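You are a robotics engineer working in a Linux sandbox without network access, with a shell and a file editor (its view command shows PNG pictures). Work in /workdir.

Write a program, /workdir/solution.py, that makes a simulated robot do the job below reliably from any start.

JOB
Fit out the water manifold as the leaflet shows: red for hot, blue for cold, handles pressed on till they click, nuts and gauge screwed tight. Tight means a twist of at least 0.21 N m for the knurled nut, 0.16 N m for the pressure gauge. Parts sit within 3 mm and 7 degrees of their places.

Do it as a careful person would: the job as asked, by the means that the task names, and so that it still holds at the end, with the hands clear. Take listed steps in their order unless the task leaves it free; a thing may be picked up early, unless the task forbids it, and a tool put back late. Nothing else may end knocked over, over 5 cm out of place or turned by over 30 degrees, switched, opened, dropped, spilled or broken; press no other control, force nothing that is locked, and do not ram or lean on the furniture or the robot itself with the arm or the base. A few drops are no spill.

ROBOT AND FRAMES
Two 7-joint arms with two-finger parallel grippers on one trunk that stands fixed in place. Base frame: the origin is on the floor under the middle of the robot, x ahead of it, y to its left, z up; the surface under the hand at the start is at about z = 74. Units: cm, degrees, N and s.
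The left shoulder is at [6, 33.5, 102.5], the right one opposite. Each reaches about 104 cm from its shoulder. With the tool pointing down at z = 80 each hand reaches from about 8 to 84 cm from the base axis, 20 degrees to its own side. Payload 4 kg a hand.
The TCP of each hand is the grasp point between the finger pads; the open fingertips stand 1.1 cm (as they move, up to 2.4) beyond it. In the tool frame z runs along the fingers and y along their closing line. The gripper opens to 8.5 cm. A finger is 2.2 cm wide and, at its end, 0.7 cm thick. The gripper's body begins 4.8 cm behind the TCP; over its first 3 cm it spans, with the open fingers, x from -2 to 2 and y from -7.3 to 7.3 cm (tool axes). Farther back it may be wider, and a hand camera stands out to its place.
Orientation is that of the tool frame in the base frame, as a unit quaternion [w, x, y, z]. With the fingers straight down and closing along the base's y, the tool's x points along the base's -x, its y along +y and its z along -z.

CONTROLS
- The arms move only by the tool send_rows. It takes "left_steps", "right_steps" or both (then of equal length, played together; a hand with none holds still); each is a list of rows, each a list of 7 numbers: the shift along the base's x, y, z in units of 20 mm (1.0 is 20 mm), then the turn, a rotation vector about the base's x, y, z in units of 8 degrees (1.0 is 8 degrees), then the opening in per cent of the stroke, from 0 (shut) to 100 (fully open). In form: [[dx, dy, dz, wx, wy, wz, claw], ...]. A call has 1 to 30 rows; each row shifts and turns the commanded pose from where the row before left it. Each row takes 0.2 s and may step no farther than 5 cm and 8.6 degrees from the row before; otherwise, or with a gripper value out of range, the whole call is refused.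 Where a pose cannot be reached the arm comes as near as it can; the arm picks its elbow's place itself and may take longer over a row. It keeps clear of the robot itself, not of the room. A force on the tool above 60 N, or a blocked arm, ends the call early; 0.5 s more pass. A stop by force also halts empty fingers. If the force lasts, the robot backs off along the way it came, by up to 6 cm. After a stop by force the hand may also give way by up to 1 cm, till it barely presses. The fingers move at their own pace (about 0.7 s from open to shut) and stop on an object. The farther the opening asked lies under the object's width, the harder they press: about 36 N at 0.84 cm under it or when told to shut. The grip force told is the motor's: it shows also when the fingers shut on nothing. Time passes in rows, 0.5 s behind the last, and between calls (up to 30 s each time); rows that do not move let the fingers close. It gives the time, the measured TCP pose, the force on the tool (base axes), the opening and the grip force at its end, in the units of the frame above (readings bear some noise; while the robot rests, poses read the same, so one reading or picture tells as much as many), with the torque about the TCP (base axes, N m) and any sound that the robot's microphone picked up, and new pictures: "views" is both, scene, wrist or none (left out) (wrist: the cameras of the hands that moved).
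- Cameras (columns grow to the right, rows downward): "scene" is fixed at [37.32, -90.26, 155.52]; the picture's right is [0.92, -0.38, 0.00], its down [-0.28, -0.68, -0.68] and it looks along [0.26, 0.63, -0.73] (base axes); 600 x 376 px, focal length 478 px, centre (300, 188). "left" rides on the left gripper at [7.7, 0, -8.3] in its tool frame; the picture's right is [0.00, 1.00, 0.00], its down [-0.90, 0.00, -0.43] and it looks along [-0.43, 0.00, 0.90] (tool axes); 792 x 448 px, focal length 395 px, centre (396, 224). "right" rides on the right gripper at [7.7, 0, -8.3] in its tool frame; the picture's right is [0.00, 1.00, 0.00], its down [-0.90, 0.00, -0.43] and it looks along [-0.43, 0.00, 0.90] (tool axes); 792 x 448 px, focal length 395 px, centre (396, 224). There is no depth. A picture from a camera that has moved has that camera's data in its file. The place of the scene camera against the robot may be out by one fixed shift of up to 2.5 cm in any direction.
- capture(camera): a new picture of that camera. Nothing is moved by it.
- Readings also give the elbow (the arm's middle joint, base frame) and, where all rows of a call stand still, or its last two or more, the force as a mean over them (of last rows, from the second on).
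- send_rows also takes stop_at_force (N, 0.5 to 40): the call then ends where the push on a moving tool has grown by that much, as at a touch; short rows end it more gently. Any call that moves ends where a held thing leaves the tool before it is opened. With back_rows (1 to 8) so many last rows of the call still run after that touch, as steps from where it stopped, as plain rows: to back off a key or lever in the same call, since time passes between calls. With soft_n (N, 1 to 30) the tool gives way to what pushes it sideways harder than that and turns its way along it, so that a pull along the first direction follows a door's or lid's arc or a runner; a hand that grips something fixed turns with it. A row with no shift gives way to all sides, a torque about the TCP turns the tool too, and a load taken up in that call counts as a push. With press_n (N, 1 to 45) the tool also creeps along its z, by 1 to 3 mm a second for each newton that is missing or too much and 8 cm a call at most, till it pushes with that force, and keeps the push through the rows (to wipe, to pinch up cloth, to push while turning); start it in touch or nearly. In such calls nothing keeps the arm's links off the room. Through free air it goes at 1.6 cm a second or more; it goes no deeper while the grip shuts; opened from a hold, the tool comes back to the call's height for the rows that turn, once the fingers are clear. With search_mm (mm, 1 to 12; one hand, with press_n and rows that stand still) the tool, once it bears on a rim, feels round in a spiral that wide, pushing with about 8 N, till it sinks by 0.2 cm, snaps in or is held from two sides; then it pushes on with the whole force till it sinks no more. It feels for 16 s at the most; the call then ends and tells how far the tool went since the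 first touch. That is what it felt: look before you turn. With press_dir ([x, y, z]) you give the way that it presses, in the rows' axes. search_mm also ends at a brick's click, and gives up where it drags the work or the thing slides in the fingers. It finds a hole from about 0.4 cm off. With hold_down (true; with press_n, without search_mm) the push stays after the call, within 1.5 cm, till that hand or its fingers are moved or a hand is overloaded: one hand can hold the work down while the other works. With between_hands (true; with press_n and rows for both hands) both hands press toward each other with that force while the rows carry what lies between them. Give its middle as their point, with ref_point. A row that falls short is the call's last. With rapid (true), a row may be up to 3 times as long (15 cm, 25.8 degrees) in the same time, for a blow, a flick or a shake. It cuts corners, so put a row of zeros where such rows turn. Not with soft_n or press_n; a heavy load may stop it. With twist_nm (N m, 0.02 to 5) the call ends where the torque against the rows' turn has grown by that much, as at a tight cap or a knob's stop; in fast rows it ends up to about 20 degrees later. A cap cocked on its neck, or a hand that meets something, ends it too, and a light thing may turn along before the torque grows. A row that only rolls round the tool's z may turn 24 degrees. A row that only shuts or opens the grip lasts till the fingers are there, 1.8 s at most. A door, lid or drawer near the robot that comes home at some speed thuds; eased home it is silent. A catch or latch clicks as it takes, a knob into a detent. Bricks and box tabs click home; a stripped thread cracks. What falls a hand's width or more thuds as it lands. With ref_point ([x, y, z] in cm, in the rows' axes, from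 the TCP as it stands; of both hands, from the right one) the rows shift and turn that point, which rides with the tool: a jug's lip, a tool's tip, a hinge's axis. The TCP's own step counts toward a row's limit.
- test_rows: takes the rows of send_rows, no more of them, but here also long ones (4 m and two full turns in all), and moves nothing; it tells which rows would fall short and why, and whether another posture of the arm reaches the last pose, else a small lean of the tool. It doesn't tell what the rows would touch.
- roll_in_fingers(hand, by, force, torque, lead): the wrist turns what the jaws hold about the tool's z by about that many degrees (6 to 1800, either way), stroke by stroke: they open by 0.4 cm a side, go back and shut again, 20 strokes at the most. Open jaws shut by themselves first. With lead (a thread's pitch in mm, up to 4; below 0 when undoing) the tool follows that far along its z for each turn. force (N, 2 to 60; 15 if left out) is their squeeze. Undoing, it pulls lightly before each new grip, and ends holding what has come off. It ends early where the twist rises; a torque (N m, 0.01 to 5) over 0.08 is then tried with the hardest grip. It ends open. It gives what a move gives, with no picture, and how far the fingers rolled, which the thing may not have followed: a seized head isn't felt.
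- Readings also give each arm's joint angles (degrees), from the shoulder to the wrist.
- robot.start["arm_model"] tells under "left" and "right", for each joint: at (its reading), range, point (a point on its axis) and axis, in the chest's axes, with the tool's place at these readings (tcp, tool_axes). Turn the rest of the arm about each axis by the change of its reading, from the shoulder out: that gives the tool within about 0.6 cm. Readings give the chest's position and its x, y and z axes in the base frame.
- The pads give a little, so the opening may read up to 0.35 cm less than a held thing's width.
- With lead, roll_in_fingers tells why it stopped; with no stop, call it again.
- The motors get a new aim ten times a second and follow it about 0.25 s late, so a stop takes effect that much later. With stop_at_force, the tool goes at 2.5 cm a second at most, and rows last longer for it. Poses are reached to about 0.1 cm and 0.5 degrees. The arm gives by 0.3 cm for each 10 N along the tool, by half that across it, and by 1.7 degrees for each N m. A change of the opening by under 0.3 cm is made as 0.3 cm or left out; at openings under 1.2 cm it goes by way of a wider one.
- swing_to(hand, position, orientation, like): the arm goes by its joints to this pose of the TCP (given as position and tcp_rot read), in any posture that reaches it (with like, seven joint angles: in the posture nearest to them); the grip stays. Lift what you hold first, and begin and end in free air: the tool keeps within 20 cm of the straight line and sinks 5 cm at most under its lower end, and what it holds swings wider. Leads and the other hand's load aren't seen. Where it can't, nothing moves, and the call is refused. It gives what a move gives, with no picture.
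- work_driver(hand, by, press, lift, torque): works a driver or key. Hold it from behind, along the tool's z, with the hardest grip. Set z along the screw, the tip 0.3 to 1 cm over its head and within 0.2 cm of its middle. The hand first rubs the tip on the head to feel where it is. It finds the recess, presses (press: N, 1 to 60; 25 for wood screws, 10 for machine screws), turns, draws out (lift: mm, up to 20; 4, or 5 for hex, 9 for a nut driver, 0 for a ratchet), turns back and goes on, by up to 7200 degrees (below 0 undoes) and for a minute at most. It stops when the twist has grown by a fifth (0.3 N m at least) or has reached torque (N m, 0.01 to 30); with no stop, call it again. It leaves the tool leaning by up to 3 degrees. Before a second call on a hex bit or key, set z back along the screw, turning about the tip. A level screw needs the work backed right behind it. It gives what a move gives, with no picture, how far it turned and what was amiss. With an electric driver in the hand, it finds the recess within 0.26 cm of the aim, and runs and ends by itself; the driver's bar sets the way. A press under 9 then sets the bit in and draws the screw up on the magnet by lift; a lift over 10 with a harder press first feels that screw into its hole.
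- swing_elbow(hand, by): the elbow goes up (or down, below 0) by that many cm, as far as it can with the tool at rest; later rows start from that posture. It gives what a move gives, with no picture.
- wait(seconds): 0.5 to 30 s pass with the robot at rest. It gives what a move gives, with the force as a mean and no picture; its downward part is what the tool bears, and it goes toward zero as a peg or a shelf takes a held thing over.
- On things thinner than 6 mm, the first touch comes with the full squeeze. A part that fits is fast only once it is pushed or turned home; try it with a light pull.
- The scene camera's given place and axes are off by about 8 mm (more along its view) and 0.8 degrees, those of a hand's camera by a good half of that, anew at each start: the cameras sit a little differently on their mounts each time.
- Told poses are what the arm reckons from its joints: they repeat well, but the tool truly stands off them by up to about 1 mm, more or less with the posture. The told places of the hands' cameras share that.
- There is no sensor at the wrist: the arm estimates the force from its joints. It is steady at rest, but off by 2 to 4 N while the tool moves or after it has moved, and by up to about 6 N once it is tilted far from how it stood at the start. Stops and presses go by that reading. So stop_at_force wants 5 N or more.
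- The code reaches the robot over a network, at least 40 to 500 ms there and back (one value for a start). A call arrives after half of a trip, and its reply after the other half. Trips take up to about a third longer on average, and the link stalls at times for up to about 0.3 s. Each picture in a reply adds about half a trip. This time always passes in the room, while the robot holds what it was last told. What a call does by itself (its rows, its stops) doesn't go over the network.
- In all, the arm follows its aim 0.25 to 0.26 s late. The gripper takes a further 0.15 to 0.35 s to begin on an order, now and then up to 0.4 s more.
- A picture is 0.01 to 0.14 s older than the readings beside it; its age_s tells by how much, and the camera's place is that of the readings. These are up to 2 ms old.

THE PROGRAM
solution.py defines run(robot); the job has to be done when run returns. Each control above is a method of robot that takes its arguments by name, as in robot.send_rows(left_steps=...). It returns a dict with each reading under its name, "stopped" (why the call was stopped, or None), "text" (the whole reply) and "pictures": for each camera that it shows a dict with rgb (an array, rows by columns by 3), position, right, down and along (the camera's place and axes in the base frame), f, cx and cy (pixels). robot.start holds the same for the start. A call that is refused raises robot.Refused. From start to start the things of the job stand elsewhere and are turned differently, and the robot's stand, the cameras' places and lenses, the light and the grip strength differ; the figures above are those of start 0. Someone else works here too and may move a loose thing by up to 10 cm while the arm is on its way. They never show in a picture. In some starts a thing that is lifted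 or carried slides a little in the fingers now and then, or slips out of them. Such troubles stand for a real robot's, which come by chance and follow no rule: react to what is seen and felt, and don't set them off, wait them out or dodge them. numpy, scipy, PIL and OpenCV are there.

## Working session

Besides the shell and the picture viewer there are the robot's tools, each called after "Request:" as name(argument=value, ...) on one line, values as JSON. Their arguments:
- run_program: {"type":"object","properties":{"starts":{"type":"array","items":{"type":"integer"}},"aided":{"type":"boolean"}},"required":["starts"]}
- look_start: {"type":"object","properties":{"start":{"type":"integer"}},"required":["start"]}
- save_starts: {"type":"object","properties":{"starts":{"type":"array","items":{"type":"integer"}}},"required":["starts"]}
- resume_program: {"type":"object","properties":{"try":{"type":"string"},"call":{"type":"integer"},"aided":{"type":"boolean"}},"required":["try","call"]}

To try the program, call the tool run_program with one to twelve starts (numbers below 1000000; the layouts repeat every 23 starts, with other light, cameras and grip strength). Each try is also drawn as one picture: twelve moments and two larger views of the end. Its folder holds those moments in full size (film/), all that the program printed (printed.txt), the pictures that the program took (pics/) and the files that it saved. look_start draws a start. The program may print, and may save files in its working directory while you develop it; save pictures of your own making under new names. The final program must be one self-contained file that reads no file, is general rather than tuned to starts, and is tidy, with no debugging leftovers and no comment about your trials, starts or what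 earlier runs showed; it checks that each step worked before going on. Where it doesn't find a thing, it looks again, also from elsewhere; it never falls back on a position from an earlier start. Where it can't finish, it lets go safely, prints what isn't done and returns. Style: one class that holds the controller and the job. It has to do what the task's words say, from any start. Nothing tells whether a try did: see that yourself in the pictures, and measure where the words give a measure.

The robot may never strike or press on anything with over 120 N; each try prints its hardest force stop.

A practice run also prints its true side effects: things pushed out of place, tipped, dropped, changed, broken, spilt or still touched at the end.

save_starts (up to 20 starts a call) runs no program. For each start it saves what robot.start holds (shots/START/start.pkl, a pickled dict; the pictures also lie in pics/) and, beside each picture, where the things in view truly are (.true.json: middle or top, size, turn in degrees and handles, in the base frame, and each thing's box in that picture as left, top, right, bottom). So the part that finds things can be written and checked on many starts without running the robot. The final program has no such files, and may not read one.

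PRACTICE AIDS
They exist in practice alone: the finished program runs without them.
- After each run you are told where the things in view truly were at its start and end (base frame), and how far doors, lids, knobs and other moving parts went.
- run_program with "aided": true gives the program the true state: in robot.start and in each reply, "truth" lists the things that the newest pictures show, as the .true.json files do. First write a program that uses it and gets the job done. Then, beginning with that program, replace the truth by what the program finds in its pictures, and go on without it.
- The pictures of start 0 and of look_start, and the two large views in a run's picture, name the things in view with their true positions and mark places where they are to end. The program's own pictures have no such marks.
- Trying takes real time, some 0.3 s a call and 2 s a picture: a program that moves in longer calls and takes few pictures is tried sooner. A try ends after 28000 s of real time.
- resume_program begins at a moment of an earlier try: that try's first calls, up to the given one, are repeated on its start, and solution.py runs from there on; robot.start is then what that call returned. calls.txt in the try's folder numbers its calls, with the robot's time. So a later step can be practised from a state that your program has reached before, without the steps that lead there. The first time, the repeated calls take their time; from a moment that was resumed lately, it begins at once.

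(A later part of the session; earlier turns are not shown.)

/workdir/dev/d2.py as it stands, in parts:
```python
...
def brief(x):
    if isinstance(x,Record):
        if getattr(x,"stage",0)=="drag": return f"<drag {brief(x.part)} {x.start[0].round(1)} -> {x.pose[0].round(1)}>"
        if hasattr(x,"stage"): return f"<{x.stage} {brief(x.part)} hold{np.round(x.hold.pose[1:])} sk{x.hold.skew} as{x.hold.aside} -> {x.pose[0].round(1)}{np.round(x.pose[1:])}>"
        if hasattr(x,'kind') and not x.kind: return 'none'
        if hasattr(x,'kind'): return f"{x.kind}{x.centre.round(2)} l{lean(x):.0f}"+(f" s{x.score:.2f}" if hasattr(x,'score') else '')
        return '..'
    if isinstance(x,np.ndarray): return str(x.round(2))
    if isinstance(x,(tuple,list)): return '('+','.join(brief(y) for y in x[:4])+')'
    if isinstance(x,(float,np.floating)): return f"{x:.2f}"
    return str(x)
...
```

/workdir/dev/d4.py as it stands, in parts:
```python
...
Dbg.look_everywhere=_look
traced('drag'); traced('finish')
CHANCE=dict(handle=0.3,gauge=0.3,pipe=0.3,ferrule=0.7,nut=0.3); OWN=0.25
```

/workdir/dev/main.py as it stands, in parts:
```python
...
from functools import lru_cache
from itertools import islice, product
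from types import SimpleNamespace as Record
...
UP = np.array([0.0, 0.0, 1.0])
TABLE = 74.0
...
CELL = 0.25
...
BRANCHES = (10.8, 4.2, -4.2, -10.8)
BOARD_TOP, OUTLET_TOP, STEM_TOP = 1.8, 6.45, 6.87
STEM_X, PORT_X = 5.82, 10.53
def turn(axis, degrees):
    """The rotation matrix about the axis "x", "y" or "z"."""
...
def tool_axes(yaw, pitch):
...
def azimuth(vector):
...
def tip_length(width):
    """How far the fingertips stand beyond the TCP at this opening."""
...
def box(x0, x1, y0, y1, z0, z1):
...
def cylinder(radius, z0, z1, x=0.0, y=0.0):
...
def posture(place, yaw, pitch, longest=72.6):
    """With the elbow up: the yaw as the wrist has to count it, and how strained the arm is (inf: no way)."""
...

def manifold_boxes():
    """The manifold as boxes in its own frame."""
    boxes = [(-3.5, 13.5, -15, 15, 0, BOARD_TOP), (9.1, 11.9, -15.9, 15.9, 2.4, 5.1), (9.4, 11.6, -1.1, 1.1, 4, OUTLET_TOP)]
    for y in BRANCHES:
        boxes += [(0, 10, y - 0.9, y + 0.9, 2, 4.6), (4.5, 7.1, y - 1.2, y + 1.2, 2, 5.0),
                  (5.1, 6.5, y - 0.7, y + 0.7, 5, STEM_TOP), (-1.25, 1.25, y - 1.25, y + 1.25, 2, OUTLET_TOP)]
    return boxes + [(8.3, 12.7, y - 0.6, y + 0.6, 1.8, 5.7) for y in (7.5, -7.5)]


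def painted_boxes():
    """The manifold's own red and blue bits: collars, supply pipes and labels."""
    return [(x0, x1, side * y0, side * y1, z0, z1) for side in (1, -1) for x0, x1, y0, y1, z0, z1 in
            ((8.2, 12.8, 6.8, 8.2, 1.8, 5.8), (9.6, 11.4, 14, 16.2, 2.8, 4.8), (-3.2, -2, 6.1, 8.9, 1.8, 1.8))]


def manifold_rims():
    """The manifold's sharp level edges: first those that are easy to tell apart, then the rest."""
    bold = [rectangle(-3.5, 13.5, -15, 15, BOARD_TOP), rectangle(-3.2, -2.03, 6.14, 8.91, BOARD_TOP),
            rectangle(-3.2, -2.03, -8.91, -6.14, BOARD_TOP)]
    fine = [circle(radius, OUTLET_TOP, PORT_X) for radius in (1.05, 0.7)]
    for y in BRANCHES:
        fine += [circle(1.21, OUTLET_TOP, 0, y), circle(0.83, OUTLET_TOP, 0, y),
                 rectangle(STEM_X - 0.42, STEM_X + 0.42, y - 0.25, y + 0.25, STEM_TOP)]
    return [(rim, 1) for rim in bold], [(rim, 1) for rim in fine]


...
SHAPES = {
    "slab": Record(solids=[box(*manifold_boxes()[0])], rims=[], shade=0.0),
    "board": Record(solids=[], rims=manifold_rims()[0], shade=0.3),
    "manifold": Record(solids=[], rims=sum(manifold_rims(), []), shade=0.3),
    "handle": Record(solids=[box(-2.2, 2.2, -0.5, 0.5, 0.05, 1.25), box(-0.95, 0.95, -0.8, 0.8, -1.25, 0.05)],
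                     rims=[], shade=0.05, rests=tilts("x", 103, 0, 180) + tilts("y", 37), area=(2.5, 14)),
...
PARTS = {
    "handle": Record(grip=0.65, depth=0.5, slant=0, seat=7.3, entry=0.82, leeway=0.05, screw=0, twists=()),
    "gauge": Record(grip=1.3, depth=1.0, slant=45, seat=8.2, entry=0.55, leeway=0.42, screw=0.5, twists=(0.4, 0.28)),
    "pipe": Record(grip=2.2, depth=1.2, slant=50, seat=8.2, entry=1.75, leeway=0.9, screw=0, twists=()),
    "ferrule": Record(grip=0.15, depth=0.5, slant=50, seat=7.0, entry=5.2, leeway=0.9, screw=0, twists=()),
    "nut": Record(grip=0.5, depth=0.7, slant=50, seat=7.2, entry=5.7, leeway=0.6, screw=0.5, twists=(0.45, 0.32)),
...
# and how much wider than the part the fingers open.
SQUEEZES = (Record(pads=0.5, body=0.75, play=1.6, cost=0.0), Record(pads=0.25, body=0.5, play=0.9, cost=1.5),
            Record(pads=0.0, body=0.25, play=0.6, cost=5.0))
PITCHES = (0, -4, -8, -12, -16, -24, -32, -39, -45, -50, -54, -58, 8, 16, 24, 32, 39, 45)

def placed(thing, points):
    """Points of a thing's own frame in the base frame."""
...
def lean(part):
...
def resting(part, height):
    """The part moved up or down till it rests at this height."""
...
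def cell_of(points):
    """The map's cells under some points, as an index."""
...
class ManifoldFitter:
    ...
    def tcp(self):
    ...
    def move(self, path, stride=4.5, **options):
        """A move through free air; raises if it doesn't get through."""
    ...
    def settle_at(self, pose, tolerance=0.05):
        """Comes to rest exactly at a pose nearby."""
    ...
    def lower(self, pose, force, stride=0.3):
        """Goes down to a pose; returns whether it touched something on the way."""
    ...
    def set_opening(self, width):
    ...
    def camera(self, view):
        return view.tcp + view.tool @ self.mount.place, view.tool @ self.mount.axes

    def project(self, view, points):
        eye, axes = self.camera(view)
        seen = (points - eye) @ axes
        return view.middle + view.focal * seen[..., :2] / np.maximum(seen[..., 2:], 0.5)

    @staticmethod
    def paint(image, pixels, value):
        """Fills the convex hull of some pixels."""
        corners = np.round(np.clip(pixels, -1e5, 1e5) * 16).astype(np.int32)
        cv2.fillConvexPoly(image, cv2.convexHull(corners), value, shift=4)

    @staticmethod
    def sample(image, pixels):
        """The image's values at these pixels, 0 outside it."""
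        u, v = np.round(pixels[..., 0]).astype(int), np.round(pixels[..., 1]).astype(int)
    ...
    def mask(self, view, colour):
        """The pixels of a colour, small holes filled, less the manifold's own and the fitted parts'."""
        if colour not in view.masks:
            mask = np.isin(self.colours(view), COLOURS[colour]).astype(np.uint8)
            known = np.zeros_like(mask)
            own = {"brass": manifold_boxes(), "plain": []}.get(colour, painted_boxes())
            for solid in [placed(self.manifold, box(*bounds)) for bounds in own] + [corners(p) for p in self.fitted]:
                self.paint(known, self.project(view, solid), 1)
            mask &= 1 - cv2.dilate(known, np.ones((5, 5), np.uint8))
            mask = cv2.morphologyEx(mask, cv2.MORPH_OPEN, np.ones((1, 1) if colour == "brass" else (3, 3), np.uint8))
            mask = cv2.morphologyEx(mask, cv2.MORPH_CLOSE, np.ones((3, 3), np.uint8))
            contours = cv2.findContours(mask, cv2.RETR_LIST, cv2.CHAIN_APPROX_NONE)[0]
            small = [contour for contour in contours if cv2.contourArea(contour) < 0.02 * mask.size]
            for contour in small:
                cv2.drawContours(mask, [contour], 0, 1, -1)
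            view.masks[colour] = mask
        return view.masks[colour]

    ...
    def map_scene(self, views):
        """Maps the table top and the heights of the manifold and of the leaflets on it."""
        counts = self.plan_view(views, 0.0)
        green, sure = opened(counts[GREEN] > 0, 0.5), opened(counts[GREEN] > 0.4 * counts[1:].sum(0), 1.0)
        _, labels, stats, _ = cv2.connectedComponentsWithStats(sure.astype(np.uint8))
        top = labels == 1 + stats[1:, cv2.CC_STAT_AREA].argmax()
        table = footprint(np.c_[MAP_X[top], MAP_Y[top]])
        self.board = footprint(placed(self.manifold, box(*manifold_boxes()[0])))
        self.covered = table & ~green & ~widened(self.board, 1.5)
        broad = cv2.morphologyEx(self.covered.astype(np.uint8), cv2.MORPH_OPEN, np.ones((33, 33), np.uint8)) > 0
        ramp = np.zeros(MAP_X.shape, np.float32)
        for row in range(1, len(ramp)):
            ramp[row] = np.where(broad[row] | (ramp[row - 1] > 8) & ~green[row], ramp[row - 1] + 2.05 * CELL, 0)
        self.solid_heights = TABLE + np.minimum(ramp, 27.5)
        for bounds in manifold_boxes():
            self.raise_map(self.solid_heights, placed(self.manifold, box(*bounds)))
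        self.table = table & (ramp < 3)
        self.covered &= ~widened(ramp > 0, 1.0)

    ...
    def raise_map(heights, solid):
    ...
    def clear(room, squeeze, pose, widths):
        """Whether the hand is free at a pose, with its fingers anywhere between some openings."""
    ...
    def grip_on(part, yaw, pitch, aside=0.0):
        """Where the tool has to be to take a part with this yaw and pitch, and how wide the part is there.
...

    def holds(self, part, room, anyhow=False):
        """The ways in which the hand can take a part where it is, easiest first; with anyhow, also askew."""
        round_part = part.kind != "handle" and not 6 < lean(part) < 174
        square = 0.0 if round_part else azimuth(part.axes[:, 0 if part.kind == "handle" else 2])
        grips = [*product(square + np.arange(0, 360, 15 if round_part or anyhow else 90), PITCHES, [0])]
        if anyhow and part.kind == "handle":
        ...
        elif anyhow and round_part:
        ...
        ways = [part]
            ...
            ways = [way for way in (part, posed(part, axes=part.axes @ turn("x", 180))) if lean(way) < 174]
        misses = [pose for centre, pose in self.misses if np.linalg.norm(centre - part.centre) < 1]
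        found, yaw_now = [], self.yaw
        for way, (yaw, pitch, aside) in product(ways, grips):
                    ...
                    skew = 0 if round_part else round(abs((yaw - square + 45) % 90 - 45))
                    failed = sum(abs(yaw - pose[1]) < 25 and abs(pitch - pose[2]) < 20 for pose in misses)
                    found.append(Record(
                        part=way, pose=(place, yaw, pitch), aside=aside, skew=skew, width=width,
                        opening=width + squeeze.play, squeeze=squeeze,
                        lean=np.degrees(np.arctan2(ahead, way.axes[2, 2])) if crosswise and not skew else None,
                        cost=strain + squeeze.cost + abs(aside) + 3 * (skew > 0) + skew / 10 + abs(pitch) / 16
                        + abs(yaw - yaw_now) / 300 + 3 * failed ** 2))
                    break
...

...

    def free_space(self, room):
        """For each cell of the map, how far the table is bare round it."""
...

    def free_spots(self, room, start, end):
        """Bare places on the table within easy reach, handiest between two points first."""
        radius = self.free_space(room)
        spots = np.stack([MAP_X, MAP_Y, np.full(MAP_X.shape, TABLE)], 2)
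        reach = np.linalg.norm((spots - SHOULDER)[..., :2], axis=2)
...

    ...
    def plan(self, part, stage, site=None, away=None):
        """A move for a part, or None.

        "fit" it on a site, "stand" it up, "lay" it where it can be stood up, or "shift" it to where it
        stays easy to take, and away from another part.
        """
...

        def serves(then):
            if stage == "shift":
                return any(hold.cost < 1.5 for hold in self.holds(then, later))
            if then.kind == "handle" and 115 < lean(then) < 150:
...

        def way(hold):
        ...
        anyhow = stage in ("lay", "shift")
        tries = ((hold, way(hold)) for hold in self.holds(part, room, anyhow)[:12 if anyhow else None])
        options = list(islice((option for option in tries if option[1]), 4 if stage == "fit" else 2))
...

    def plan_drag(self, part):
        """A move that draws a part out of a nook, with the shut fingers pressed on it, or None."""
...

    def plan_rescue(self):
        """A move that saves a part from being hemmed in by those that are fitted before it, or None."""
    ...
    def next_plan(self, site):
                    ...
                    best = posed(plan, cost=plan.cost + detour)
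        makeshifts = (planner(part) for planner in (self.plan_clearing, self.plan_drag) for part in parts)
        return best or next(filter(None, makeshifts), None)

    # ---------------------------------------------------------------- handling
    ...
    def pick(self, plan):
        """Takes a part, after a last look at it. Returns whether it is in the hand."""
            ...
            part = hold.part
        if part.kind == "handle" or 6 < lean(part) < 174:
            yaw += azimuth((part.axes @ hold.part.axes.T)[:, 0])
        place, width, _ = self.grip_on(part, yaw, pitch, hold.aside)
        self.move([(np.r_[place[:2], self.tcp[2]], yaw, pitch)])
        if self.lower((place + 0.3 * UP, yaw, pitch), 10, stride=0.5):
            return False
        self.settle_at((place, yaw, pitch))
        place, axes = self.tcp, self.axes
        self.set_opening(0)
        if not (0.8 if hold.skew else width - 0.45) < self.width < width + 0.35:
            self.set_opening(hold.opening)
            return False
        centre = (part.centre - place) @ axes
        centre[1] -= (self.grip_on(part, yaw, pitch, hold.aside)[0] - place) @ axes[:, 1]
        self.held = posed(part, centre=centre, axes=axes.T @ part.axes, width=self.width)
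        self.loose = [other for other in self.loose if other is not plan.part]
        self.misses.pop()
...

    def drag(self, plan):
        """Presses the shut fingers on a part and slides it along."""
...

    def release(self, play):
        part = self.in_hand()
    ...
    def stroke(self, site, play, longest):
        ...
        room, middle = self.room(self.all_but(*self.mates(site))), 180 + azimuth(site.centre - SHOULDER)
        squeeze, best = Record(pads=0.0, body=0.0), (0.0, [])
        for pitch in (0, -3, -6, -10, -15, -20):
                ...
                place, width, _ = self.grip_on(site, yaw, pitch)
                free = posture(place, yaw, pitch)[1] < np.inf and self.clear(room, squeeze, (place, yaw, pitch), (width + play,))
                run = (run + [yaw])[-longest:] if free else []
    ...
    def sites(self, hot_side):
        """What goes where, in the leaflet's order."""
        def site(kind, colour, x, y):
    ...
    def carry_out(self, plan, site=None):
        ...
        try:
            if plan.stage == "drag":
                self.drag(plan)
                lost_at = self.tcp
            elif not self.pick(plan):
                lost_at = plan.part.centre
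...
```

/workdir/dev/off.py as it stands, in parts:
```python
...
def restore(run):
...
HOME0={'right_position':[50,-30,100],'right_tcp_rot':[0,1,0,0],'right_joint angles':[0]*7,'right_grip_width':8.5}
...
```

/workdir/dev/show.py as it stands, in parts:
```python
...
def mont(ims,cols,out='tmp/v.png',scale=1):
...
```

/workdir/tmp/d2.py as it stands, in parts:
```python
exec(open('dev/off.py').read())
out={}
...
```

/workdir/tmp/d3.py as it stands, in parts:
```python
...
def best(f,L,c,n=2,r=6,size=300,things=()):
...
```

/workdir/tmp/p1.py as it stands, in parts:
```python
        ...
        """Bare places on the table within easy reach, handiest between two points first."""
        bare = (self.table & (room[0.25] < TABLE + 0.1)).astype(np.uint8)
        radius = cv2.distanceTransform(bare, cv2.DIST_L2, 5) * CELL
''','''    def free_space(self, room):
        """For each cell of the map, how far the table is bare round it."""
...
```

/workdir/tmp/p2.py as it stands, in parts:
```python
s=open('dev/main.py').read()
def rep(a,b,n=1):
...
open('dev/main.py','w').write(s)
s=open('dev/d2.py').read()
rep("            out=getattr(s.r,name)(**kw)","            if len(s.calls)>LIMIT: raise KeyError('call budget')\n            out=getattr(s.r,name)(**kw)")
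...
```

```bash
cd /workdir; cat > tmp/p3.py <<'E'
s=open('dev/main.py').read()
def rep(a,b,n=1):
    global s
    assert s.count(a)==n,(s.count(a),a)
    s=s.replace(a,b)
def cut(a,b,new=''): rep(s[s.index(a):s.index(b)],new)
cut('    def plan_drag(self','    def plan_rescue(self')
cut('    def drag(self','    def release(self')
cut('    def free_space(self','    def free_spots(self')
rep('''        radius = self.free_space(room)
''','''        bare = (self.table & (room[0.25] < TABLE + 0.1)).astype(np.uint8)
        radius = cv2.distanceTransform(bare, cv2.DIST_L2, 5) * CELL
''')
rep('''            if plan.stage == "drag":
                self.drag(plan)
                lost_at = self.tcp
            elif not self.pick(plan):''','''            if not self.pick(plan):''')
rep('''        makeshifts = (planner(part) for planner in (self.plan_clearing, self.plan_drag) for part in parts)
        return best or next(filter(None, makeshifts), None)
''','''        makeshifts = chain(map(self.plan_clearing, parts), (self.plan(part, "free", site) for part in parts))
        return best or next(filter(None, makeshifts), None)
''')
rep('from itertools import islice, product','from itertools import chain, islice, product')
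cut('def manifold_boxes():','def painted_boxes','''def manifold_solids():
    """The manifold as convex solids in its own frame, the board first."""
    solids = [box(-3.5, 13.5, -15, 15, 0, BOARD_TOP), box(9.1, 11.9, -15.9, 15.9, 2.4, 5.1),
              cylinder(1.1, 4, OUTLET_TOP, PORT_X)]
    for y in BRANCHES:
        solids += [box(0, 10, y - 0.9, y + 0.9, 2, 4.6), box(4.5, 7.1, y - 1.2, y + 1.2, 2, 5.0),
                   cylinder(0.7, 5, STEM_TOP, STEM_X, y), cylinder(1.25, 2, OUTLET_TOP, 0, y)]
    return solids + [box(8.3, 12.7, y - 0.6, y + 0.6, 1.8, 5.7) for y in (7.5, -7.5)]


''')
cut('def painted_boxes','def manifold_rims','''def painted_solids():
    """The manifold's own red and blue bits: collars, supply pipes and labels."""
    return [box(x0, x1, side * y0, side * y1, z0, z1) for side in (1, -1) for x0, x1, y0, y1, z0, z1 in
            ((8.2, 12.8, 6.8, 8.2, 1.8, 5.8), (9.6, 11.4, 14, 16.2, 2.8, 4.8), (-3.2, -2, 6.1, 8.9, 1.8, 1.8))]


''')
rep('solids=[box(*manifold_boxes()[0])]','solids=manifold_solids()[:1]')
rep('''{"brass": manifold_boxes(), "plain": []}.get(colour, painted_boxes())''','''{"brass": manifold_solids(), "plain": []}.get(colour, painted_solids())''')
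rep('[placed(self.manifold, box(*bounds)) for bounds in own]','[placed(self.manifold, solid) for solid in own]')
rep('placed(self.manifold, box(*manifold_boxes()[0]))','placed(self.manifold, manifold_solids()[0])')
rep('''        for bounds in manifold_boxes():
            self.raise_map(self.solid_heights, placed(self.manifold, box(*bounds)))''','''        for solid in manifold_solids():
            self.raise_map(self.solid_heights, placed(self.manifold, solid))''')
rep('''SQUEEZES = (Record(pads=0.5, body=0.75, play=1.6, cost=0.0), Record(pads=0.25, body=0.5, play=0.9, cost=1.5),
            Record(pads=0.0, body=0.25, play=0.6, cost=5.0))''','''SQUEEZES = (Record(pads=0.5, body=0.75, play=1.6, cost=0.0), Record(pads=0.25, body=0.5, play=0.9, cost=1.5),
            Record(pads=0.0, body=0.25, play=0.6, cost=5.0))
BARELY = Record(pads=0.0, body=0.0, play=0.4, cost=7.0)''')
rep('squeeze, best = Record(pads=0.0, body=0.0), (0.0, [])','best = (0.0, [])')
rep('self.clear(room, squeeze, (place, yaw, pitch), (width + play,))','self.clear(room, BARELY, (place, yaw, pitch), (width + play,))')
rep('''        misses = [pose for centre, pose in self.misses if np.linalg.norm(centre - part.centre) < 1]
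''','')
rep('''                    failed = sum(abs(yaw - pose[1]) < 25 and abs(pitch - pose[2]) < 20 for pose in misses)
''','')
rep('''                        part=way, pose=(place, yaw, pitch), aside=aside, skew=skew, width=width,
                        opening=width + squeeze.play, squeeze=squeeze,
''','''                        part=way, pose=(place, yaw, pitch), skew=skew, width=width, opening=width + squeeze.play,
''')
rep('+ 3 * failed ** 2))','+ self.distrust(part, yaw, pitch)))')
rep('''    def holds(self, part''','''    def distrust(self, part, yaw, pitch):
        """The cost of a way to take a part that has already failed."""
        return 3 * sum(np.linalg.norm(centre - part.centre) < 1 and abs(yaw - pose[1]) < 25 and abs(pitch - pose[2]) < 20
                       for centre, pose in self.misses) ** 2

    def holds(self, part''')
rep('''    @staticmethod
    def carried(hold''','''    def pinches(self, part, room):
        """Makeshift holds on a part in a nook, by whatever bit of it the pads can reach; easiest first."""
        points = np.vstack([np.linspace(solid[:, None], solid, 9).reshape(-1, 3) for solid in
                            (solid[::len(solid) // 24 + 1] for solid in SHAPES[part.kind].solids)]) @ part.axes.T
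        found = []
        for yaw, pitch in product(azimuth(self.manifold.axes[:, 0]) + np.arange(0, 360, 15), (0, -8, 8, -16, 16, -28)):
            axes = tool_axes(yaw, pitch)
            x, y, z = (points @ axes).T
            for aside, depth in product(np.arange(-2, 2.1, 0.25), (0.5, 0.8, 1.2, 1.6)):
                swept = (np.abs(x - aside) < 1.3) & (z < z.min() + depth + 0.2)
                taken = (np.abs(x - aside) < 1.0) & (z < z.min() + depth - 0.1)
                if taken.sum() < 10 or np.ptp(x[taken]) < 0.4:
                    continue
                low, high = y[taken].min(), y[taken].max()
                width, middle = high - low, (high + low) / 2
                faces = [np.c_[x, z][taken & (np.abs(y - side) < 0.1)].mean(0) for side in (low, high)]
                slant = np.linalg.norm(faces[0] - faces[1]) / max(width, 0.1)
                wedge = np.ptp(y[(np.abs(x - aside) < 1.5) & (z < z.min() + depth + 0.4)]) - width
                span = 2 * np.abs(y[swept] - middle).max()
                place = part.centre + axes @ [aside, middle, z.min() + depth - tip_length(width)]
                counted, strain = posture(place, yaw, pitch)
                if not 0.8 < width < span + 0.1 < 8 or slant > 0.5 or wedge > 0.8 or strain == np.inf:
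                    continue
                pose = (place, counted, pitch)
                squeezes = list(takewhile(lambda squeeze: self.clear(room, squeeze, pose, (width, min(span + squeeze.play, 8.5))),
                                          (BARELY, *SQUEEZES[::-1])))
                if squeezes:
                    found.append(Record(
                        part=part, pose=pose, skew=True, width=width, opening=span + squeezes[-1].play, lean=None,
                        cost=strain + squeezes[-1].cost / 2 + abs(aside) + 8 * slant + 8 * wedge - 2 * depth + abs(pitch) / 16
                        + self.distrust(part, counted, pitch)))
        return sorted(found, key=lambda hold: hold.cost)

    @staticmethod
    def carried(hold''')
rep('chain, islice, product','chain, islice, product, takewhile')
rep('''        "fit" it on a site, "stand" it up, "lay" it where it can be stood up, or "shift" it to where it
        stays easy to take, and away from another part.''','''        "fit" it on a site, "stand" it up, "lay" it where it can be stood up, "free" it from a nook, or
        "shift" it to where it stays easy to take, and away from another part.''')
rep('''            if stage == "shift":
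                return any''','''            if stage in ("shift", "free"):
                return any''')
rep('''        tries = ((hold, way(hold)) for hold in self.holds(part, room, anyhow)[:12 if anyhow else None])''',
'''        holds = self.pinches(part, room) if stage == "free" else self.holds(part, room, anyhow)
        tries = ((hold, way(hold)) for hold in holds[:None if stage in ("fit", "stand") else 12])''')
rep('''        if part.kind == "handle" or 6 < lean(part) < 174:
            yaw += azimuth((part.axes @ hold.part.axes.T)[:, 0])
        place, width, _ = self.grip_on(part, yaw, pitch, hold.aside)
        self.move([(np.r_[place[:2], self.tcp[2]], yaw, pitch)])
        if self.lower((place + 0.3 * UP, yaw, pitch), 10, stride=0.5):
            return False
        self.settle_at((place, yaw, pitch))
        place, axes = self.tcp, self.axes
        self.set_opening(0)
        if not (0.8 if hold.skew else width - 0.45) < self.width < width + 0.35:
            self.set_opening(hold.opening)
            return False
        centre = (part.centre - place) @ axes
        centre[1] -= (self.grip_on(part, yaw, pitch, hold.aside)[0] - place) @ axes[:, 1]
''','''        if part.kind == "handle" or 6 < lean(part) < 174:
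            yaw += azimuth((part.axes @ hold.part.axes.T)[:, 0])
        (aim, _, _), _ = self.carried(hold, yaw, pitch, part.centre)
        self.move([(np.r_[aim[:2], self.tcp[2]], yaw, pitch)])
        if self.lower((aim + 0.3 * UP, yaw, pitch), 10, stride=0.5):
            return False
        self.settle_at((aim, yaw, pitch))
        place, axes = self.tcp, self.axes
        self.set_opening(0)
        least, most = (0.7, hold.opening) if hold.skew else (hold.width - 0.45, hold.width + 0.35)
        if self.reading["stopped"] or not least < self.width < most:
            self.set_opening(hold.opening)
            return False
        centre = (part.centre - place) @ axes
        centre[1] -= (aim - place) @ axes[:, 1]
''')
open('dev/main.py','w').write(s)
s=open('dev/d2.py').read()
rep(" as{x.hold.aside}","")
open('dev/d2.py','w').write(s)
E
python tmp/p3.py; sed -i "s/traced('drag'); //" dev/d4.py
cat > tmp/f1.py <<'E'
# share of random poses on the board that have a hold / a pinch
exec(open('dev/off.py').read())
f,L=restore('022_start232'); f.reading=dict(HOME0); f.loose=[]; f.misses=[]; f.held=None
f.solid_heights[f.board]=TABLE
for so in manifold_solids(): f.raise_map(f.solid_heights,placed(f.manifold,so))
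S=f.sites(1); R=np.random.default_rng(1); order=list(PARTS)
for kind in ('handle','pipe','ferrule','nut'):
    res=[];t=time.time();bad=[]
    while len(res)<16:
        ks=[s for s in S if s.kind==kind]; k=R.integers(0,4); site=ks[k]
        f.fitted=[s for s in S if order.index(s.kind)<order.index(kind)]+ks[:k]
        tilt=SHAPES[kind].rests[R.integers(kind=='pipe',len(SHAPES[kind].rests))]
        p=resting(Record(kind=kind,colour=site.colour,level=True,centre=placed(f.manifold,np.array([R.uniform(-2,9),R.uniform(-14,14),0])),axes=turn('z',R.uniform(0,360))@tilt),TABLE+BOARD_TOP)
        pts=np.vstack([np.linspace(so[::3,None],so[::3],9).reshape(-1,3) for so in [placed(p,so) for so in SHAPES[kind].solids]])
        if (f.solid_heights[cell_of(pts)]>TABLE+2).mean()>0.01: continue
        room=f.room(f.fitted); a=bool(f.holds(p,room,True)); P=a or f.pinches(p,room); res.append((a,bool(P)))
        if not a: bad.append((((p.centre-f.manifold.centre)@f.manifold.axes)[:2].round(1).tolist(),round(lean(p)),P and (round(P[0].cost,1),np.round(P[0].pose[1:]).tolist(),round(P[0].width,1))))
    print(kind,np.mean(res,0),round(time.time()-t),str(bad).replace('np.float64',''))
E
python tmp/f1.py
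```

```text
handle [0.56 0.94] 11 [([-1.7, 7.1], 180, ((-1.5), [105.0, 8.0], (4.4))), ([2.3, -7.5], 103, ((6.9), [270.0, 8.0], (3.3))), ([6.4, -13.3], 0, []), ([6.5, 0.8], 180, ((1.9), [225.0, 0.0], (1.7))), ([4.1, 1.6], 0, ((-0.2), [90.0, 8.0], (4.4))), ([1.9, 1.2], 103, ((0.6), [90.0, 8.0], (4.0))), ([3.6, -6.7], 0, ((6.7), [270.0, 0.0], (3.2)))]
pipe [0.69 0.88] 11 [([-0.3, -8.4], 90, ((1.4), [105.0, 0.0], (7.1))), ([-0.8, 1.2], 90, ((2.5), [270.0, 0.0], (3.6))), ([3.1, -0.5], 90, []), ([1.3, -1.1], 90, []), ([1.7, -0.4], 90, ((7.6), [105.0, 8.0], (3.8)))]
ferrule [0.12 0.56] 29 [([2.1, -0.4], 0, []), ([6.7, -13.4], 0, ((7.7), [240.0, -16.0], (1.9))), ([2.5, 6.8], 0, []), ([-1.6, 7.5], 90, ((3.7), [270.0, 0.0], (2.2))), ([4.2, 6.7], 90, ((1.5), [270.0, 0.0], (2.4))), ([3.3, 7.0], 0, []), ([6.6, 1.2], 90, []), ([3.7, -13.3], 90, ((2.4), [90.0, 8.0], (1.3))), ([1.5, -1.1], 90, ((2.8), [120.0, 0.0], (1.1))), ([6.6, -13.5], 90, ((2.4), [240.0, 0.0], (1.0))), ([6.4, -1.0], 0, []), ([2.9, -2.0], 0, []), ([1.9, -8.0], 90, ((2.0), [270.0, 8.0], (2.4))), ([5.1, 0.6], 0, [])]
nut [0.5  0.88] 21 [([5.2, -7.7], 180, []), ([6.1, -13.9], 180, ((3.4), [240.0, -28.0], (3.1))), ([2.3, -7.1], 180, ((2.0), [270.0, 0.0], (3.1))), ([2.4, 0.4], 180, ((3.7), [255.0, -8.0], (3.1))), ([3.0, -7.0], 0, ((2.1), [270.0, 0.0], (3.1))), ([2.5, -0.7], 180, ((2.5), [285.0, 8.0], (3.1))), ([2.8, -8.0], 180, []), ([3.6, -7.6], 90, ((5.0), [270.0, 0.0], (2.6)))]
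```

```bash
cd /workdir; cat dev/main.py dev/d2.py dev/d4.py > solution.py; python -c "import solution"; sed -i 's/manifold_boxes()/[]/' tmp/t6.py; timeout 500 python tmp/t6.py 2>&1 | tail -5 | cut -c1-200
```

```text
    for s in P.imap(job,[r for r in RUNS if len(sys.argv)<2 or r.split('start')[1] in sys.argv[1:]]): print(s,flush=True)
             ~~~~~~^^^^^^^^^^^^^^^^^^^^^^^^^^^^^^^^^^^^^^^^^^^^^^^^^^^^^^^^^^^^^^^^^^^^^^^^^^^^^^^^^
    raise value
AttributeError: 'types.SimpleNamespace' object has no attribute 'aside'
```

Request:
run_program(starts=[290,292], aided=true)

```text
start 290: the program ran to its end; ended at 1080 s after 505 calls; force stops 0; side effects: none; picture: runs/025_start290/film.png
truly, at the start (base frame, cm): red pipe middle [50.5, 3.7, 78.1], turned -90.0 degrees; ferrule middle [58.6, -41.0, 74.5], turned -17.0 degrees; red pipe middle [60.5, 3.7, 78.1], turned -90.0 degrees; ferrule middle [54.3, -54.8, 74.5], turned -40.0 degrees; blue pipe middle [65.5, 3.7, 78.1], turned -90.0 degrees; ferrule middle [50.6, -50.3, 74.5], turned -150.0 degrees; blue pipe middle [55.5, 3.7, 78.1], turned -90.0 degrees; ferrule middle [47.4, -21.3, 74.5], turned 44.0 degrees; knurled nut middle [50.8, -28.9, 75.2], turned 7.0 degrees; red valve handle middle [72.8, -47.6, 74.8], turned 150.0 degrees; knurled nut middle [53.8, -3.0, 75.2], turned -22.0 degrees; red valve handle middle [52.2, -44.6, 74.8], turned -146.0 degrees; knurled nut middle [46.1, -2.6, 75.2], turned 69.0 degrees; blue valve handle middle [37.5, -46.2, 74.8], turned -27.0 degrees; knurled nut middle [43.9, 5.0, 75.2], turned -152.0 degrees; blue valve handle middle [88.0, -48.8, 74.8], turned -121.0 degrees
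truly, at the end (base frame, cm): red pipe middle [57.4, -19.3, 82.2], turned -89.0 degrees; ferrule middle [57.5, -27.7, 81.0], turned 57.0 degrees; red pipe middle [57.5, -12.7, 82.2], turned -90.0 degrees; blue pipe middle [57.5, -27.7, 82.2], turned -151.0 degrees; blue pipe middle [57.5, -34.3, 82.2], turned 98.0 degrees; ferrule middle [57.5, -12.7, 81.0], turned -16.0 degrees; knurled nut middle [50.8, -28.9, 75.2], turned 7.0 degrees; red valve handle middle [63.3, -19.3, 81.3], turned -90.0 degrees; knurled nut middle [57.5, -19.3, 81.2], turned -25.0 degrees; red valve handle middle [63.3, -12.7, 81.3], turned -90.0 degrees; knurled nut middle [57.5, -27.7, 81.2], turned 68.0 degrees; blue valve handle middle [63.3, -27.7, 81.3], turned -90.0 degrees; knurled nut middle [57.5, -12.7, 81.2], turned -167.0 degrees; blue valve handle middle [63.3, -34.3, 81.3], turned 90.0 degrees; pressure gauge middle [68.0, -23.5, 82.1], turned 113.0 degrees; locking pin middle [49.5, 28.4, 76.7], turned -90.0 degrees
Not done: the brass ferrule at [ 57.4 -34.4  81. ]
Not done: the plain nut at [ 57.4 -34.4  81.2]

start 292: the program ran to its end; ended at 3442 s after 1189 calls; force stops 0; side effects: none; picture: runs/025_start292/film.png
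truly, at the start (base frame, cm): red pipe middle [50.5, 3.7, 78.1], turned -90.0 degrees; ferrule middle [76.3, -35.7, 74.5], turned 67.0 degrees; red pipe middle [60.5, 3.7, 78.1], turned -90.0 degrees; ferrule middle [41.3, -21.7, 74.5], turned -18.0 degrees; blue pipe middle [65.5, 3.7, 78.1], turned -90.0 degrees; ferrule middle [40.6, -31.7, 74.5], turned -162.0 degrees; blue pipe middle [55.5, 3.7, 78.1], turned -90.0 degrees; ferrule middle [36.6, -36.3, 74.5], turned -131.0 degrees; knurled nut middle [75.1, -15.7, 75.2], turned -3.0 degrees; red valve handle middle [54.1, -40.3, 74.8], turned -159.0 degrees; knurled nut middle [48.6, -24.5, 75.2], turned -134.0 degrees; red valve handle middle [75.7, -44.1, 74.8], turned -100.0 degrees; knurled nut middle [85.8, 5.7, 75.2], turned -50.0 degrees; blue valve handle middle [48.2, -31.2, 74.8], turned 160.0 degrees; knurled nut middle [33.1, -3.3, 75.2], turned 51.0 degrees; blue valve handle middle [60.8, -49.3, 74.8], turned 13.0 degrees
truly, at the end (base frame, cm): red pipe middle [57.6, -12.7, 82.2], turned -166.0 degrees; ferrule middle [64.4, -16.8, 76.3], turned -13.0 degrees; red pipe middle [62.0, -29.9, 76.6], turned 74.0 degrees; ferrule middle [57.6, -27.7, 81.0], turned -91.0 degrees; blue pipe middle [57.5, -34.3, 82.2], turned -90.0 degrees; ferrule middle [57.6, -12.7, 81.0], turned -162.0 degrees; blue pipe middle [57.5, -27.7, 82.2], turned -70.0 degrees; knurled nut middle [75.1, -15.7, 75.2], turned -3.0 degrees; knurled nut middle [57.5, -12.7, 81.2], turned 161.0 degrees; red valve handle middle [63.3, -12.7, 81.3], turned -90.0 degrees; knurled nut middle [85.8, 5.7, 75.2], turned -50.0 degrees; blue valve handle middle [45.7, -17.0, 74.8], turned -101.0 degrees; knurled nut middle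 [57.5, -27.7, 81.2], turned 82.0 degrees; blue valve handle middle [63.3, -27.7, 81.3], turned 90.0 degrees; pressure gauge middle [68.0, -23.5, 82.1], turned -72.0 degrees; locking pin middle [49.5, 28.4, 76.7], turned -90.0 degrees
Not done: the blue handle at [ 63.3 -34.3  81.3]
Not done: the red pipe at [ 57.5 -19.3  82.2]
Not done: the brass ferrule at [ 57.5 -19.3  81. ]
Not done: the brass ferrule at [ 57.5 -34.3  81. ]
Not done: the plain nut at [ 57.5 -19.3  81.2]
Not done: the plain nut at [ 57.5 -34.3  81.2]
```

```bash
cd /workdir; python dev/ev.py 025 | sed 's/ ; /\n   /g' | cut -c1-130 | awk '{k=$3" "$4; if(k!=p||n<2){print; n=(k==p)?n+1:0} p=k}' | head -70; grep -c free runs/025_start292/notes.txt
```

```text
290: v53 c338 in_placeF <fit ferrule[ 50.46 -50.31 74.5 ] l0 s0.85 hold[180. 0.] sk0 -> [ 57.5 -19.
   v61 NOPLAN ferrule
   v85 NOPLAN ferrule
   v103 NOPLAN ferrule
292: v41 NOPLAN handle
   v59 NOPLAN handle
   v83 c448 put_on 'the part slipped out of the fingers')
   v112 c604 pickF <free pipe[ 62.83 -30.98 78.59] l58 s0.73 hold[165. 16.] skTrue -> [ 48.3 -
   v115 NOPLAN pipe
   v127 NOPLAN pipe
   v127 NOPLAN pipe
   v135 c678 in_placeF <fit ferrule[ 76.31 -35.76 74.5 ] l0 s0.82 hold[180. -8.] sk0 -> [ 57.8 -27
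   v142 c709 in_placeF <fit ferrule[ 36.55 -36.33 74.5 ] l0 s0.81 hold[180. 8.] sk0 -> [ 57.2 -34.
   v145 NOPLAN ferrule
   v145 NOPLAN ferrule
   v145 NOPLAN ferrule
   v213 NOPLAN pipe
   v213 NOPLAN pipe
   v213 NOPLAN pipe
   v214 c1005 pickF <free ferrule[50.81 13.8 75.09] l90 s0.94 hold[285. -8.] skTrue -> [46.3 -7
   v218 c1018 pickF <free ferrule[50.81 13.8 75.09] l90 s0.66 hold[105. 8.] skTrue -> [47. -7.6
   v222 c1027 pickF <free ferrule[50.81 13.8 75.09] l90 s0.66 hold[135. 0.] skTrue -> [46.7 -5.
18
```

```bash
cd /workdir; grep -n "recover\|free\|install" runs/025_start292/notes.txt | cut -c1-175 | head -40; grep "recover\|install (ferr" runs/025_start290/notes.txt | cut -c1-150; uptime; nproc
```

```text
16:[67 t182 v16] recover (TESTDROP handle own) => None | tcp [ 63.4  -12.76  91.26] w 2.4
24:[86 t221 v21] install (handle[ 63.32 -12.72  81.3 ] l0) => True | tcp [ 63.32 -12.77  89.91] w 1.68
37:[130 t319 v25] install (handle[ 63.32 -19.32  81.3 ] l0) => True | tcp [ 63.26 -19.3   89.8 ] w 1.68
46:[173 t405 v28] recover (TESTDROP handle) => None | tcp [ 57.86 -36.34  91.56] w 2.4
60:[222 t515 v35] install (handle[ 63.32 -27.72  81.3 ] l0) => True | tcp [ 63.39 -27.7   89.79] w 1.68
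69:[264 t602 v38] recover (TESTDROP handle) => None | tcp [ 64.99 -16.86  93.49] w 2.4
112:[440 t1267 v82] install (handle[ 63.32 -34.32  81.3 ] l0) => False | tcp [45.84 -9.27 78.7 ] w 6.16
116:[450 t1284 v83] recover (the part slipped out of the fingers) => None | tcp [ 68.2  -23.55  92.98] w 0.6
133:[517 t1458 v96] install (gauge[ 68.03 -23.52  82.2 ] l0) => True | tcp [ 68.1  -23.53  90.22] w 5.68
136:[529 t1480 v97] recover (TESTDROP pipe) => None | tcp [ 63.43 -15.4   95.39] w 2.92
143:[547 t1518 v102] install (pipe[ 57.5  -12.72  82.2 ] l0) => True | tcp [ 57.48 -12.75  90.64] w 2.36
144:[547 t1518 v102] next_plan (pipe[ 57.5  -19.32  82.2 ] l0) => <free pipe[ 59.01 -16.97  76.6 ] l90 s0.76 hold[285.   8.] skTrue -> [ 45.8 -13.7  76.8][280.   8.]> | tcp [ 
153:[590 t1615 v108] recover (TESTDROP pipe) => None | tcp [ 57.3  -32.17  94.19] w 3.04
155:[596 t1635 v111] next_plan (pipe[ 57.5  -19.32  82.2 ] l0) => <free pipe[ 62.83 -30.98  78.59] l58 s0.73 hold[165.  16.] skTrue -> [ 48.3 -14.2  80.7][160.  16.]> | tcp [ 
163:[623 t1710 v127] install (pipe[ 57.5  -19.32  82.2 ] l0) => False | tcp [ 59.52 -23.58  93.06] w 8.52
169:[636 t1746 v129] install (pipe[ 57.5  -27.72  82.2 ] l0) => True | tcp [ 57.53 -27.77  90.69] w 2.24
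175:[650 t1773 v131] install (pipe[ 57.5  -34.32  82.2 ] l0) => True | tcp [ 57.53 -34.29  90.67] w 2.36
181:[664 t1799 v133] install (ferrule[ 57.5  -12.72  81.  ] l0) => True | tcp [ 57.51 -12.74  89.48] w 2.84
184:[676 t1820 v134] recover (TESTDROP ferrule) => None | tcp [ 58.54 -14.68  95.62] w 3.6
192:[696 t1862 v140] install (ferrule[ 57.5  -27.72  81.  ] l0) => True | tcp [ 57.53 -27.79  89.48] w 2.84
195:[707 t1882 v141] recover (TESTDROP ferrule) => None | tcp [61.07 -9.51 92.16] w 3.56
201:[713 t1896 v145] install (ferrule[ 57.5  -34.32  81.  ] l0) => False | tcp [57.42 -6.39 93.57] w 8.52
207:[728 t1928 v147] install (nut[ 57.5  -12.72  81.2 ] l0) => True | tcp [ 57.51 -12.78  89.19] w 3.84
213:[742 t1956 v149] install (nut[ 57.5  -27.72  81.2 ] l0) => True | tcp [ 57.53 -27.7   89.24] w 3.84
278:[1004 t2495 v213] install (handle[ 63.32 -34.32  81.3 ] l0) => False | tcp [ 42.1  -13.9   93.61] w 8.48
282:[1004 t2495 v213] install (pipe[ 57.5  -19.32  82.2 ] l0) => False | tcp [ 42.1  -13.9   93.61] w 8.48
283:[1004 t2495 v213] next_plan (ferrule[ 57.5  -34.32  81.  ] l0) => <free ferrule[50.81 13.8  75.09] l90 s0.94 hold[285.  -8.] skTrue -> [46.3 -7.8 76.7][280.  -8.]> | tcp [
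286:[1009 t2541 v217] next_plan (ferrule[ 57.5  -34.32  81.  ] l0) => <free ferrule[50.81 13.8  75.09] l90 s0.66 hold[105.   8.] skTrue -> [47.  -7.6 76.7][120.   8.]> | tcp [
289:[1023 t2604 v221] next_plan (ferrule[ 57.5  -34.32  81.  ] l0) => <free ferrule[50.81 13.8  75.09] l90 s0.66 hold[135.   0.] skTrue -> [46.7 -5.9 76.9][160.   0.]> | tcp [
292:[1032 t2658 v225] next_plan (ferrule[ 57.5  -34.32  81.  ] l0) => <free ferrule[50.81 13.8  75.09] l90 s0.66 hold[315.   0.] skTrue -> [46.3 -6.2 76.9][280.   0.]> | tcp [
295:[1045 t2718 v229] next_plan (ferrule[ 57.5  -34.32  81.  ] l0) => <free ferrule[50.81 13.8  75.09] l90 s0.66 hold[270. -28.] skTrue -> [41.5  6.9 77. ][280. -28.]> | tcp [
298:[1054 t2770 v233] next_plan (ferrule[ 57.5  -34.32  81.  ] l0) => <free ferrule[50.81 13.8  75.09] l90 s0.66 hold[285.  -8.] skTrue -> [46.3 -7.8 76.7][280.  -8.]> | tcp [
301:[1068 t2828 v237] next_plan (ferrule[ 57.5  -34.32  81.  ] l0) => <free ferrule[50.81 13.8  75.09] l90 s0.66 hold[315. -28.] skTrue -> [41.4  8.1 76.8][280. -28.]> | tcp [
304:[1078 t2884 v241] next_plan (ferrule[ 57.5  -34.32  81.  ] l0) => <free ferrule[50.81 13.8  75.09] l90 s0.66 hold[105.   8.] skTrue -> [47.  -7.6 76.7][120.   8.]> | tcp [
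307:[1092 t2945 v245] next_plan (ferrule[ 57.5  -34.32  81.  ] l0) => <free ferrule[50.81 13.8  75.09] l90 s0.66 hold[255.  -8.] skTrue -> [46.  -7.6 77.5][260.  -8.]> | tcp [
310:[1108 t3011 v249] next_plan (ferrule[ 57.5  -34.32  81.  ] l0) => <free ferrule[50.81 13.8  75.09] l90 s0.66 hold[135.   8.] skTrue -> [42.9 -3.7 76.9][140.   8.]> | tcp [
313:[1117 t3066 v253] next_plan (ferrule[ 57.5  -34.32  81.  ] l0) => <free ferrule[50.81 13.8  75.09] l90 s0.66 hold[315.   0.] skTrue -> [46.3 -6.2 76.9][280.   0.]> | tcp [
316:[1126 t3118 v257] next_plan (ferrule[ 57.5  -34.32  81.  ] l0) => <free ferrule[50.81 13.8  75.09] l90 s0.66 hold[270. -28.] skTrue -> [41.5  6.9 77. ][280. -28.]> | tcp [
319:[1135 t3171 v261] next_plan (ferrule[ 57.5  -34.32  81.  ] l0) => <free ferrule[50.81 13.8  75.09] l90 s0.66 hold[75. 16.] skTrue -> [46.7 -7.8 76.9][100.  16.]> | tcp [46
322:[1145 t3229 v265] next_plan (ferrule[ 57.5  -34.32  81.  ] l0) => <free ferrule[50.81 13.8  75.09] l90 s0.66 hold[315. -28.] skTrue -> [41.4  8.1 76.8][280. -28.]> | tcp [
[123 t290 v21] recover (TESTDROP handle own) => None | tcp [ 63.23 -27.74  91.14] w 2.4
[277 t561 v42] recover (TESTDROP pipe) => None | tcp [ 63.05 -37.13  95.47] w 3.05
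[326 t653 v51] install (ferrule[ 57.47 -12.77  81.  ] l0) => True | tcp [ 57.45 -12.77  89.46] w 2.83
[336 t670 v52] recover (TESTDROP ferrule) => None | tcp [ 63.85 -23.41  93.71] w 3.6
[358 t712 v58] install (ferrule[ 57.46 -19.37  81.  ] l0) => True | tcp [ 57.52 -19.36  89.49] w 2.93
[370 t732 v59] recover (TESTDROP ferrule own) => None | tcp [ 57.17 -27.78  94.94] w 3.65
[372 t735 v61] install (ferrule[ 57.45 -27.77  81.  ] l0) => True | tcp [ 57.44 -27.76  89.51] w 3.65
[426 t896 v103] install (ferrule[ 57.44 -34.37  81.  ] l0) => False | tcp [ 71.95 -53.64  93.53] w 8.47
[497 t1055 v130] install (ferrule[ 57.44 -34.37  81.  ] l0) => False | tcp [ 72.55 -51.11  93.61] w 8.47
 10:48:10 up  9:19,  0 users,  load average: 0.08, 0.43, 0.61
2
```

```bash
cd /workdir; sed -n 69,112p runs/025_start292/notes.txt | grep -v "look_around\|clear_up" | cut -c1-150 | sed 's/next_plan (handle\[[^]]*\] l0) =>//' | head -24; cat > tmp/f2.py <<'E'
exec(open('tmp/d3.py').read().split("if __name__")[0])
f,L=restore('025_start292'); ims=[]
ims+=best(f,L[213:222],np.array([50.8,13.8,75.1]),n=2,r=7,size=300)
ims+=best(f,L[134:146],np.array([64.4,-16.8,76.3]),n=4,r=5,size=300)
print([(t['centre'],t['tilt']) for t in L[143]['truth'] if 'ferr' in t['name']])
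ims+=best(f,L[108:115],np.array([62.8,-31,78.]),n=2,r=7,size=300)
mont(ims,4)
f,L=restore('025_start290')
print([(t['centre'],t['tilt']) for p in L[53:56] for t in p['truth'] if 'ferr' in t['name']])
E
python tmp/f2.py
```

```text
[264 t602 v38] recover (TESTDROP handle) => None | tcp [ 64.99 -16.86  93.49] w 2.4
[267 t611 v41]  None | tcp [ 61.73 -13.43  93.56] w 8.48
[290 t689 v59] look_everywhere (0.66) => None | tcp [ 78.35 -41.27  93.65] w 8.48
[290 t689 v59]  None | tcp [ 78.35 -41.27  93.65] w 8.48
[303 t727 v71] look_everywhere (0.52) => None | tcp [ 59.51 -23.54  92.98] w 8.52
[303 t727 v71]  <shift gauge[ 45.8  -13.36  76.3 ] l0 s0.83 hold[165.   0.] sk0 -> [45.7 -9.2 78.7][160.
[311 t773 v72] pick  => True | tcp [ 45.71 -13.31  78.76] w 5.0
[316 t780 v72] set_down  => None | tcp [45.72 -9.24 78.74] w 6.16
[316 t780 v72]  <shift nut[ 48.66 -24.48  75.2 ] l0 s0.90 hold[165.   0.] sk0 -> [ 47.2 -26.7  77.3][160
[322 t820 v73] pick  => True | tcp [ 48.59 -24.42  77.28] w 3.04
[327 t828 v73] set_down  => None | tcp [ 47.23 -26.79  77.19] w 4.28
[327 t828 v73]  <shift gauge[45.73 -9.25 76.31] l1 s0.80 hold[180.   0.] sk0 -> [45.8 -9.2 78.7][180.   
[335 t871 v74] pick  => True | tcp [45.71 -9.32 78.64] w 4.96
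[340 t878 v74] set_down  => None | tcp [45.75 -9.24 78.46] w 6.16
[340 t878 v74]  <shift gauge[45.79 -9.23 76.3 ] l0 s0.84 hold[180.   0.] sk0 -> [45.7 -9.2 78.7][180.   
[346 t918 v75] pick  => True | tcp [45.88 -9.18 78.7 ] w 5.0
[351 t925 v75] set_down  => None | tcp [45.8  -9.25 78.71] w 6.24
[351 t925 v75]  <shift gauge[45.78 -9.24 76.3 ] l0 s0.76 hold[180.   0.] sk0 -> [45.8 -9.2 78.7][180.   
[359 t967 v76] pick  => True | tcp [45.82 -9.27 78.74] w 4.96
[364 t974 v76] set_down  => None | tcp [45.72 -9.27 78.61] w 6.16
[364 t974 v76]  <shift gauge[45.71 -9.28 76.31] l1 s0.77 hold[180.   0.] sk0 -> [45.8 -9.2 78.7][180.   
[372 t1016 v77] pick  => True | tcp [45.68 -9.32 78.68] w 4.96
[377 t1023 v77] set_down  => None | tcp [45.9  -9.21 78.58] w 6.16
[377 t1023 v77]  <shift gauge[45.88 -9.22 76.31] l1 s0.83 hold[180.   0.] sk0 -> [45.8 -9.2 78.7][180.  
[]
[([58.6, -41.0, 74.5], 0), ([54.3, -54.8, 74.5], 0), ([63.8, -23.4, 76.3], 0), ([57.5, -12.7, 81.0], 0), ([58.6, -41.0, 74.5], 0), ([54.3, -54.8, 74.5], 0), ([63.8, -23.4, 76.3], 0), ([57.5, -12.7, 81.0], 0), ([58.6, -41.0, 74.5], 0), ([54.3, -54.8, 74.5], 0), ([63.8, -23.4, 76.3], 0), ([57.5, -12.7, 81.0], 0)]
```

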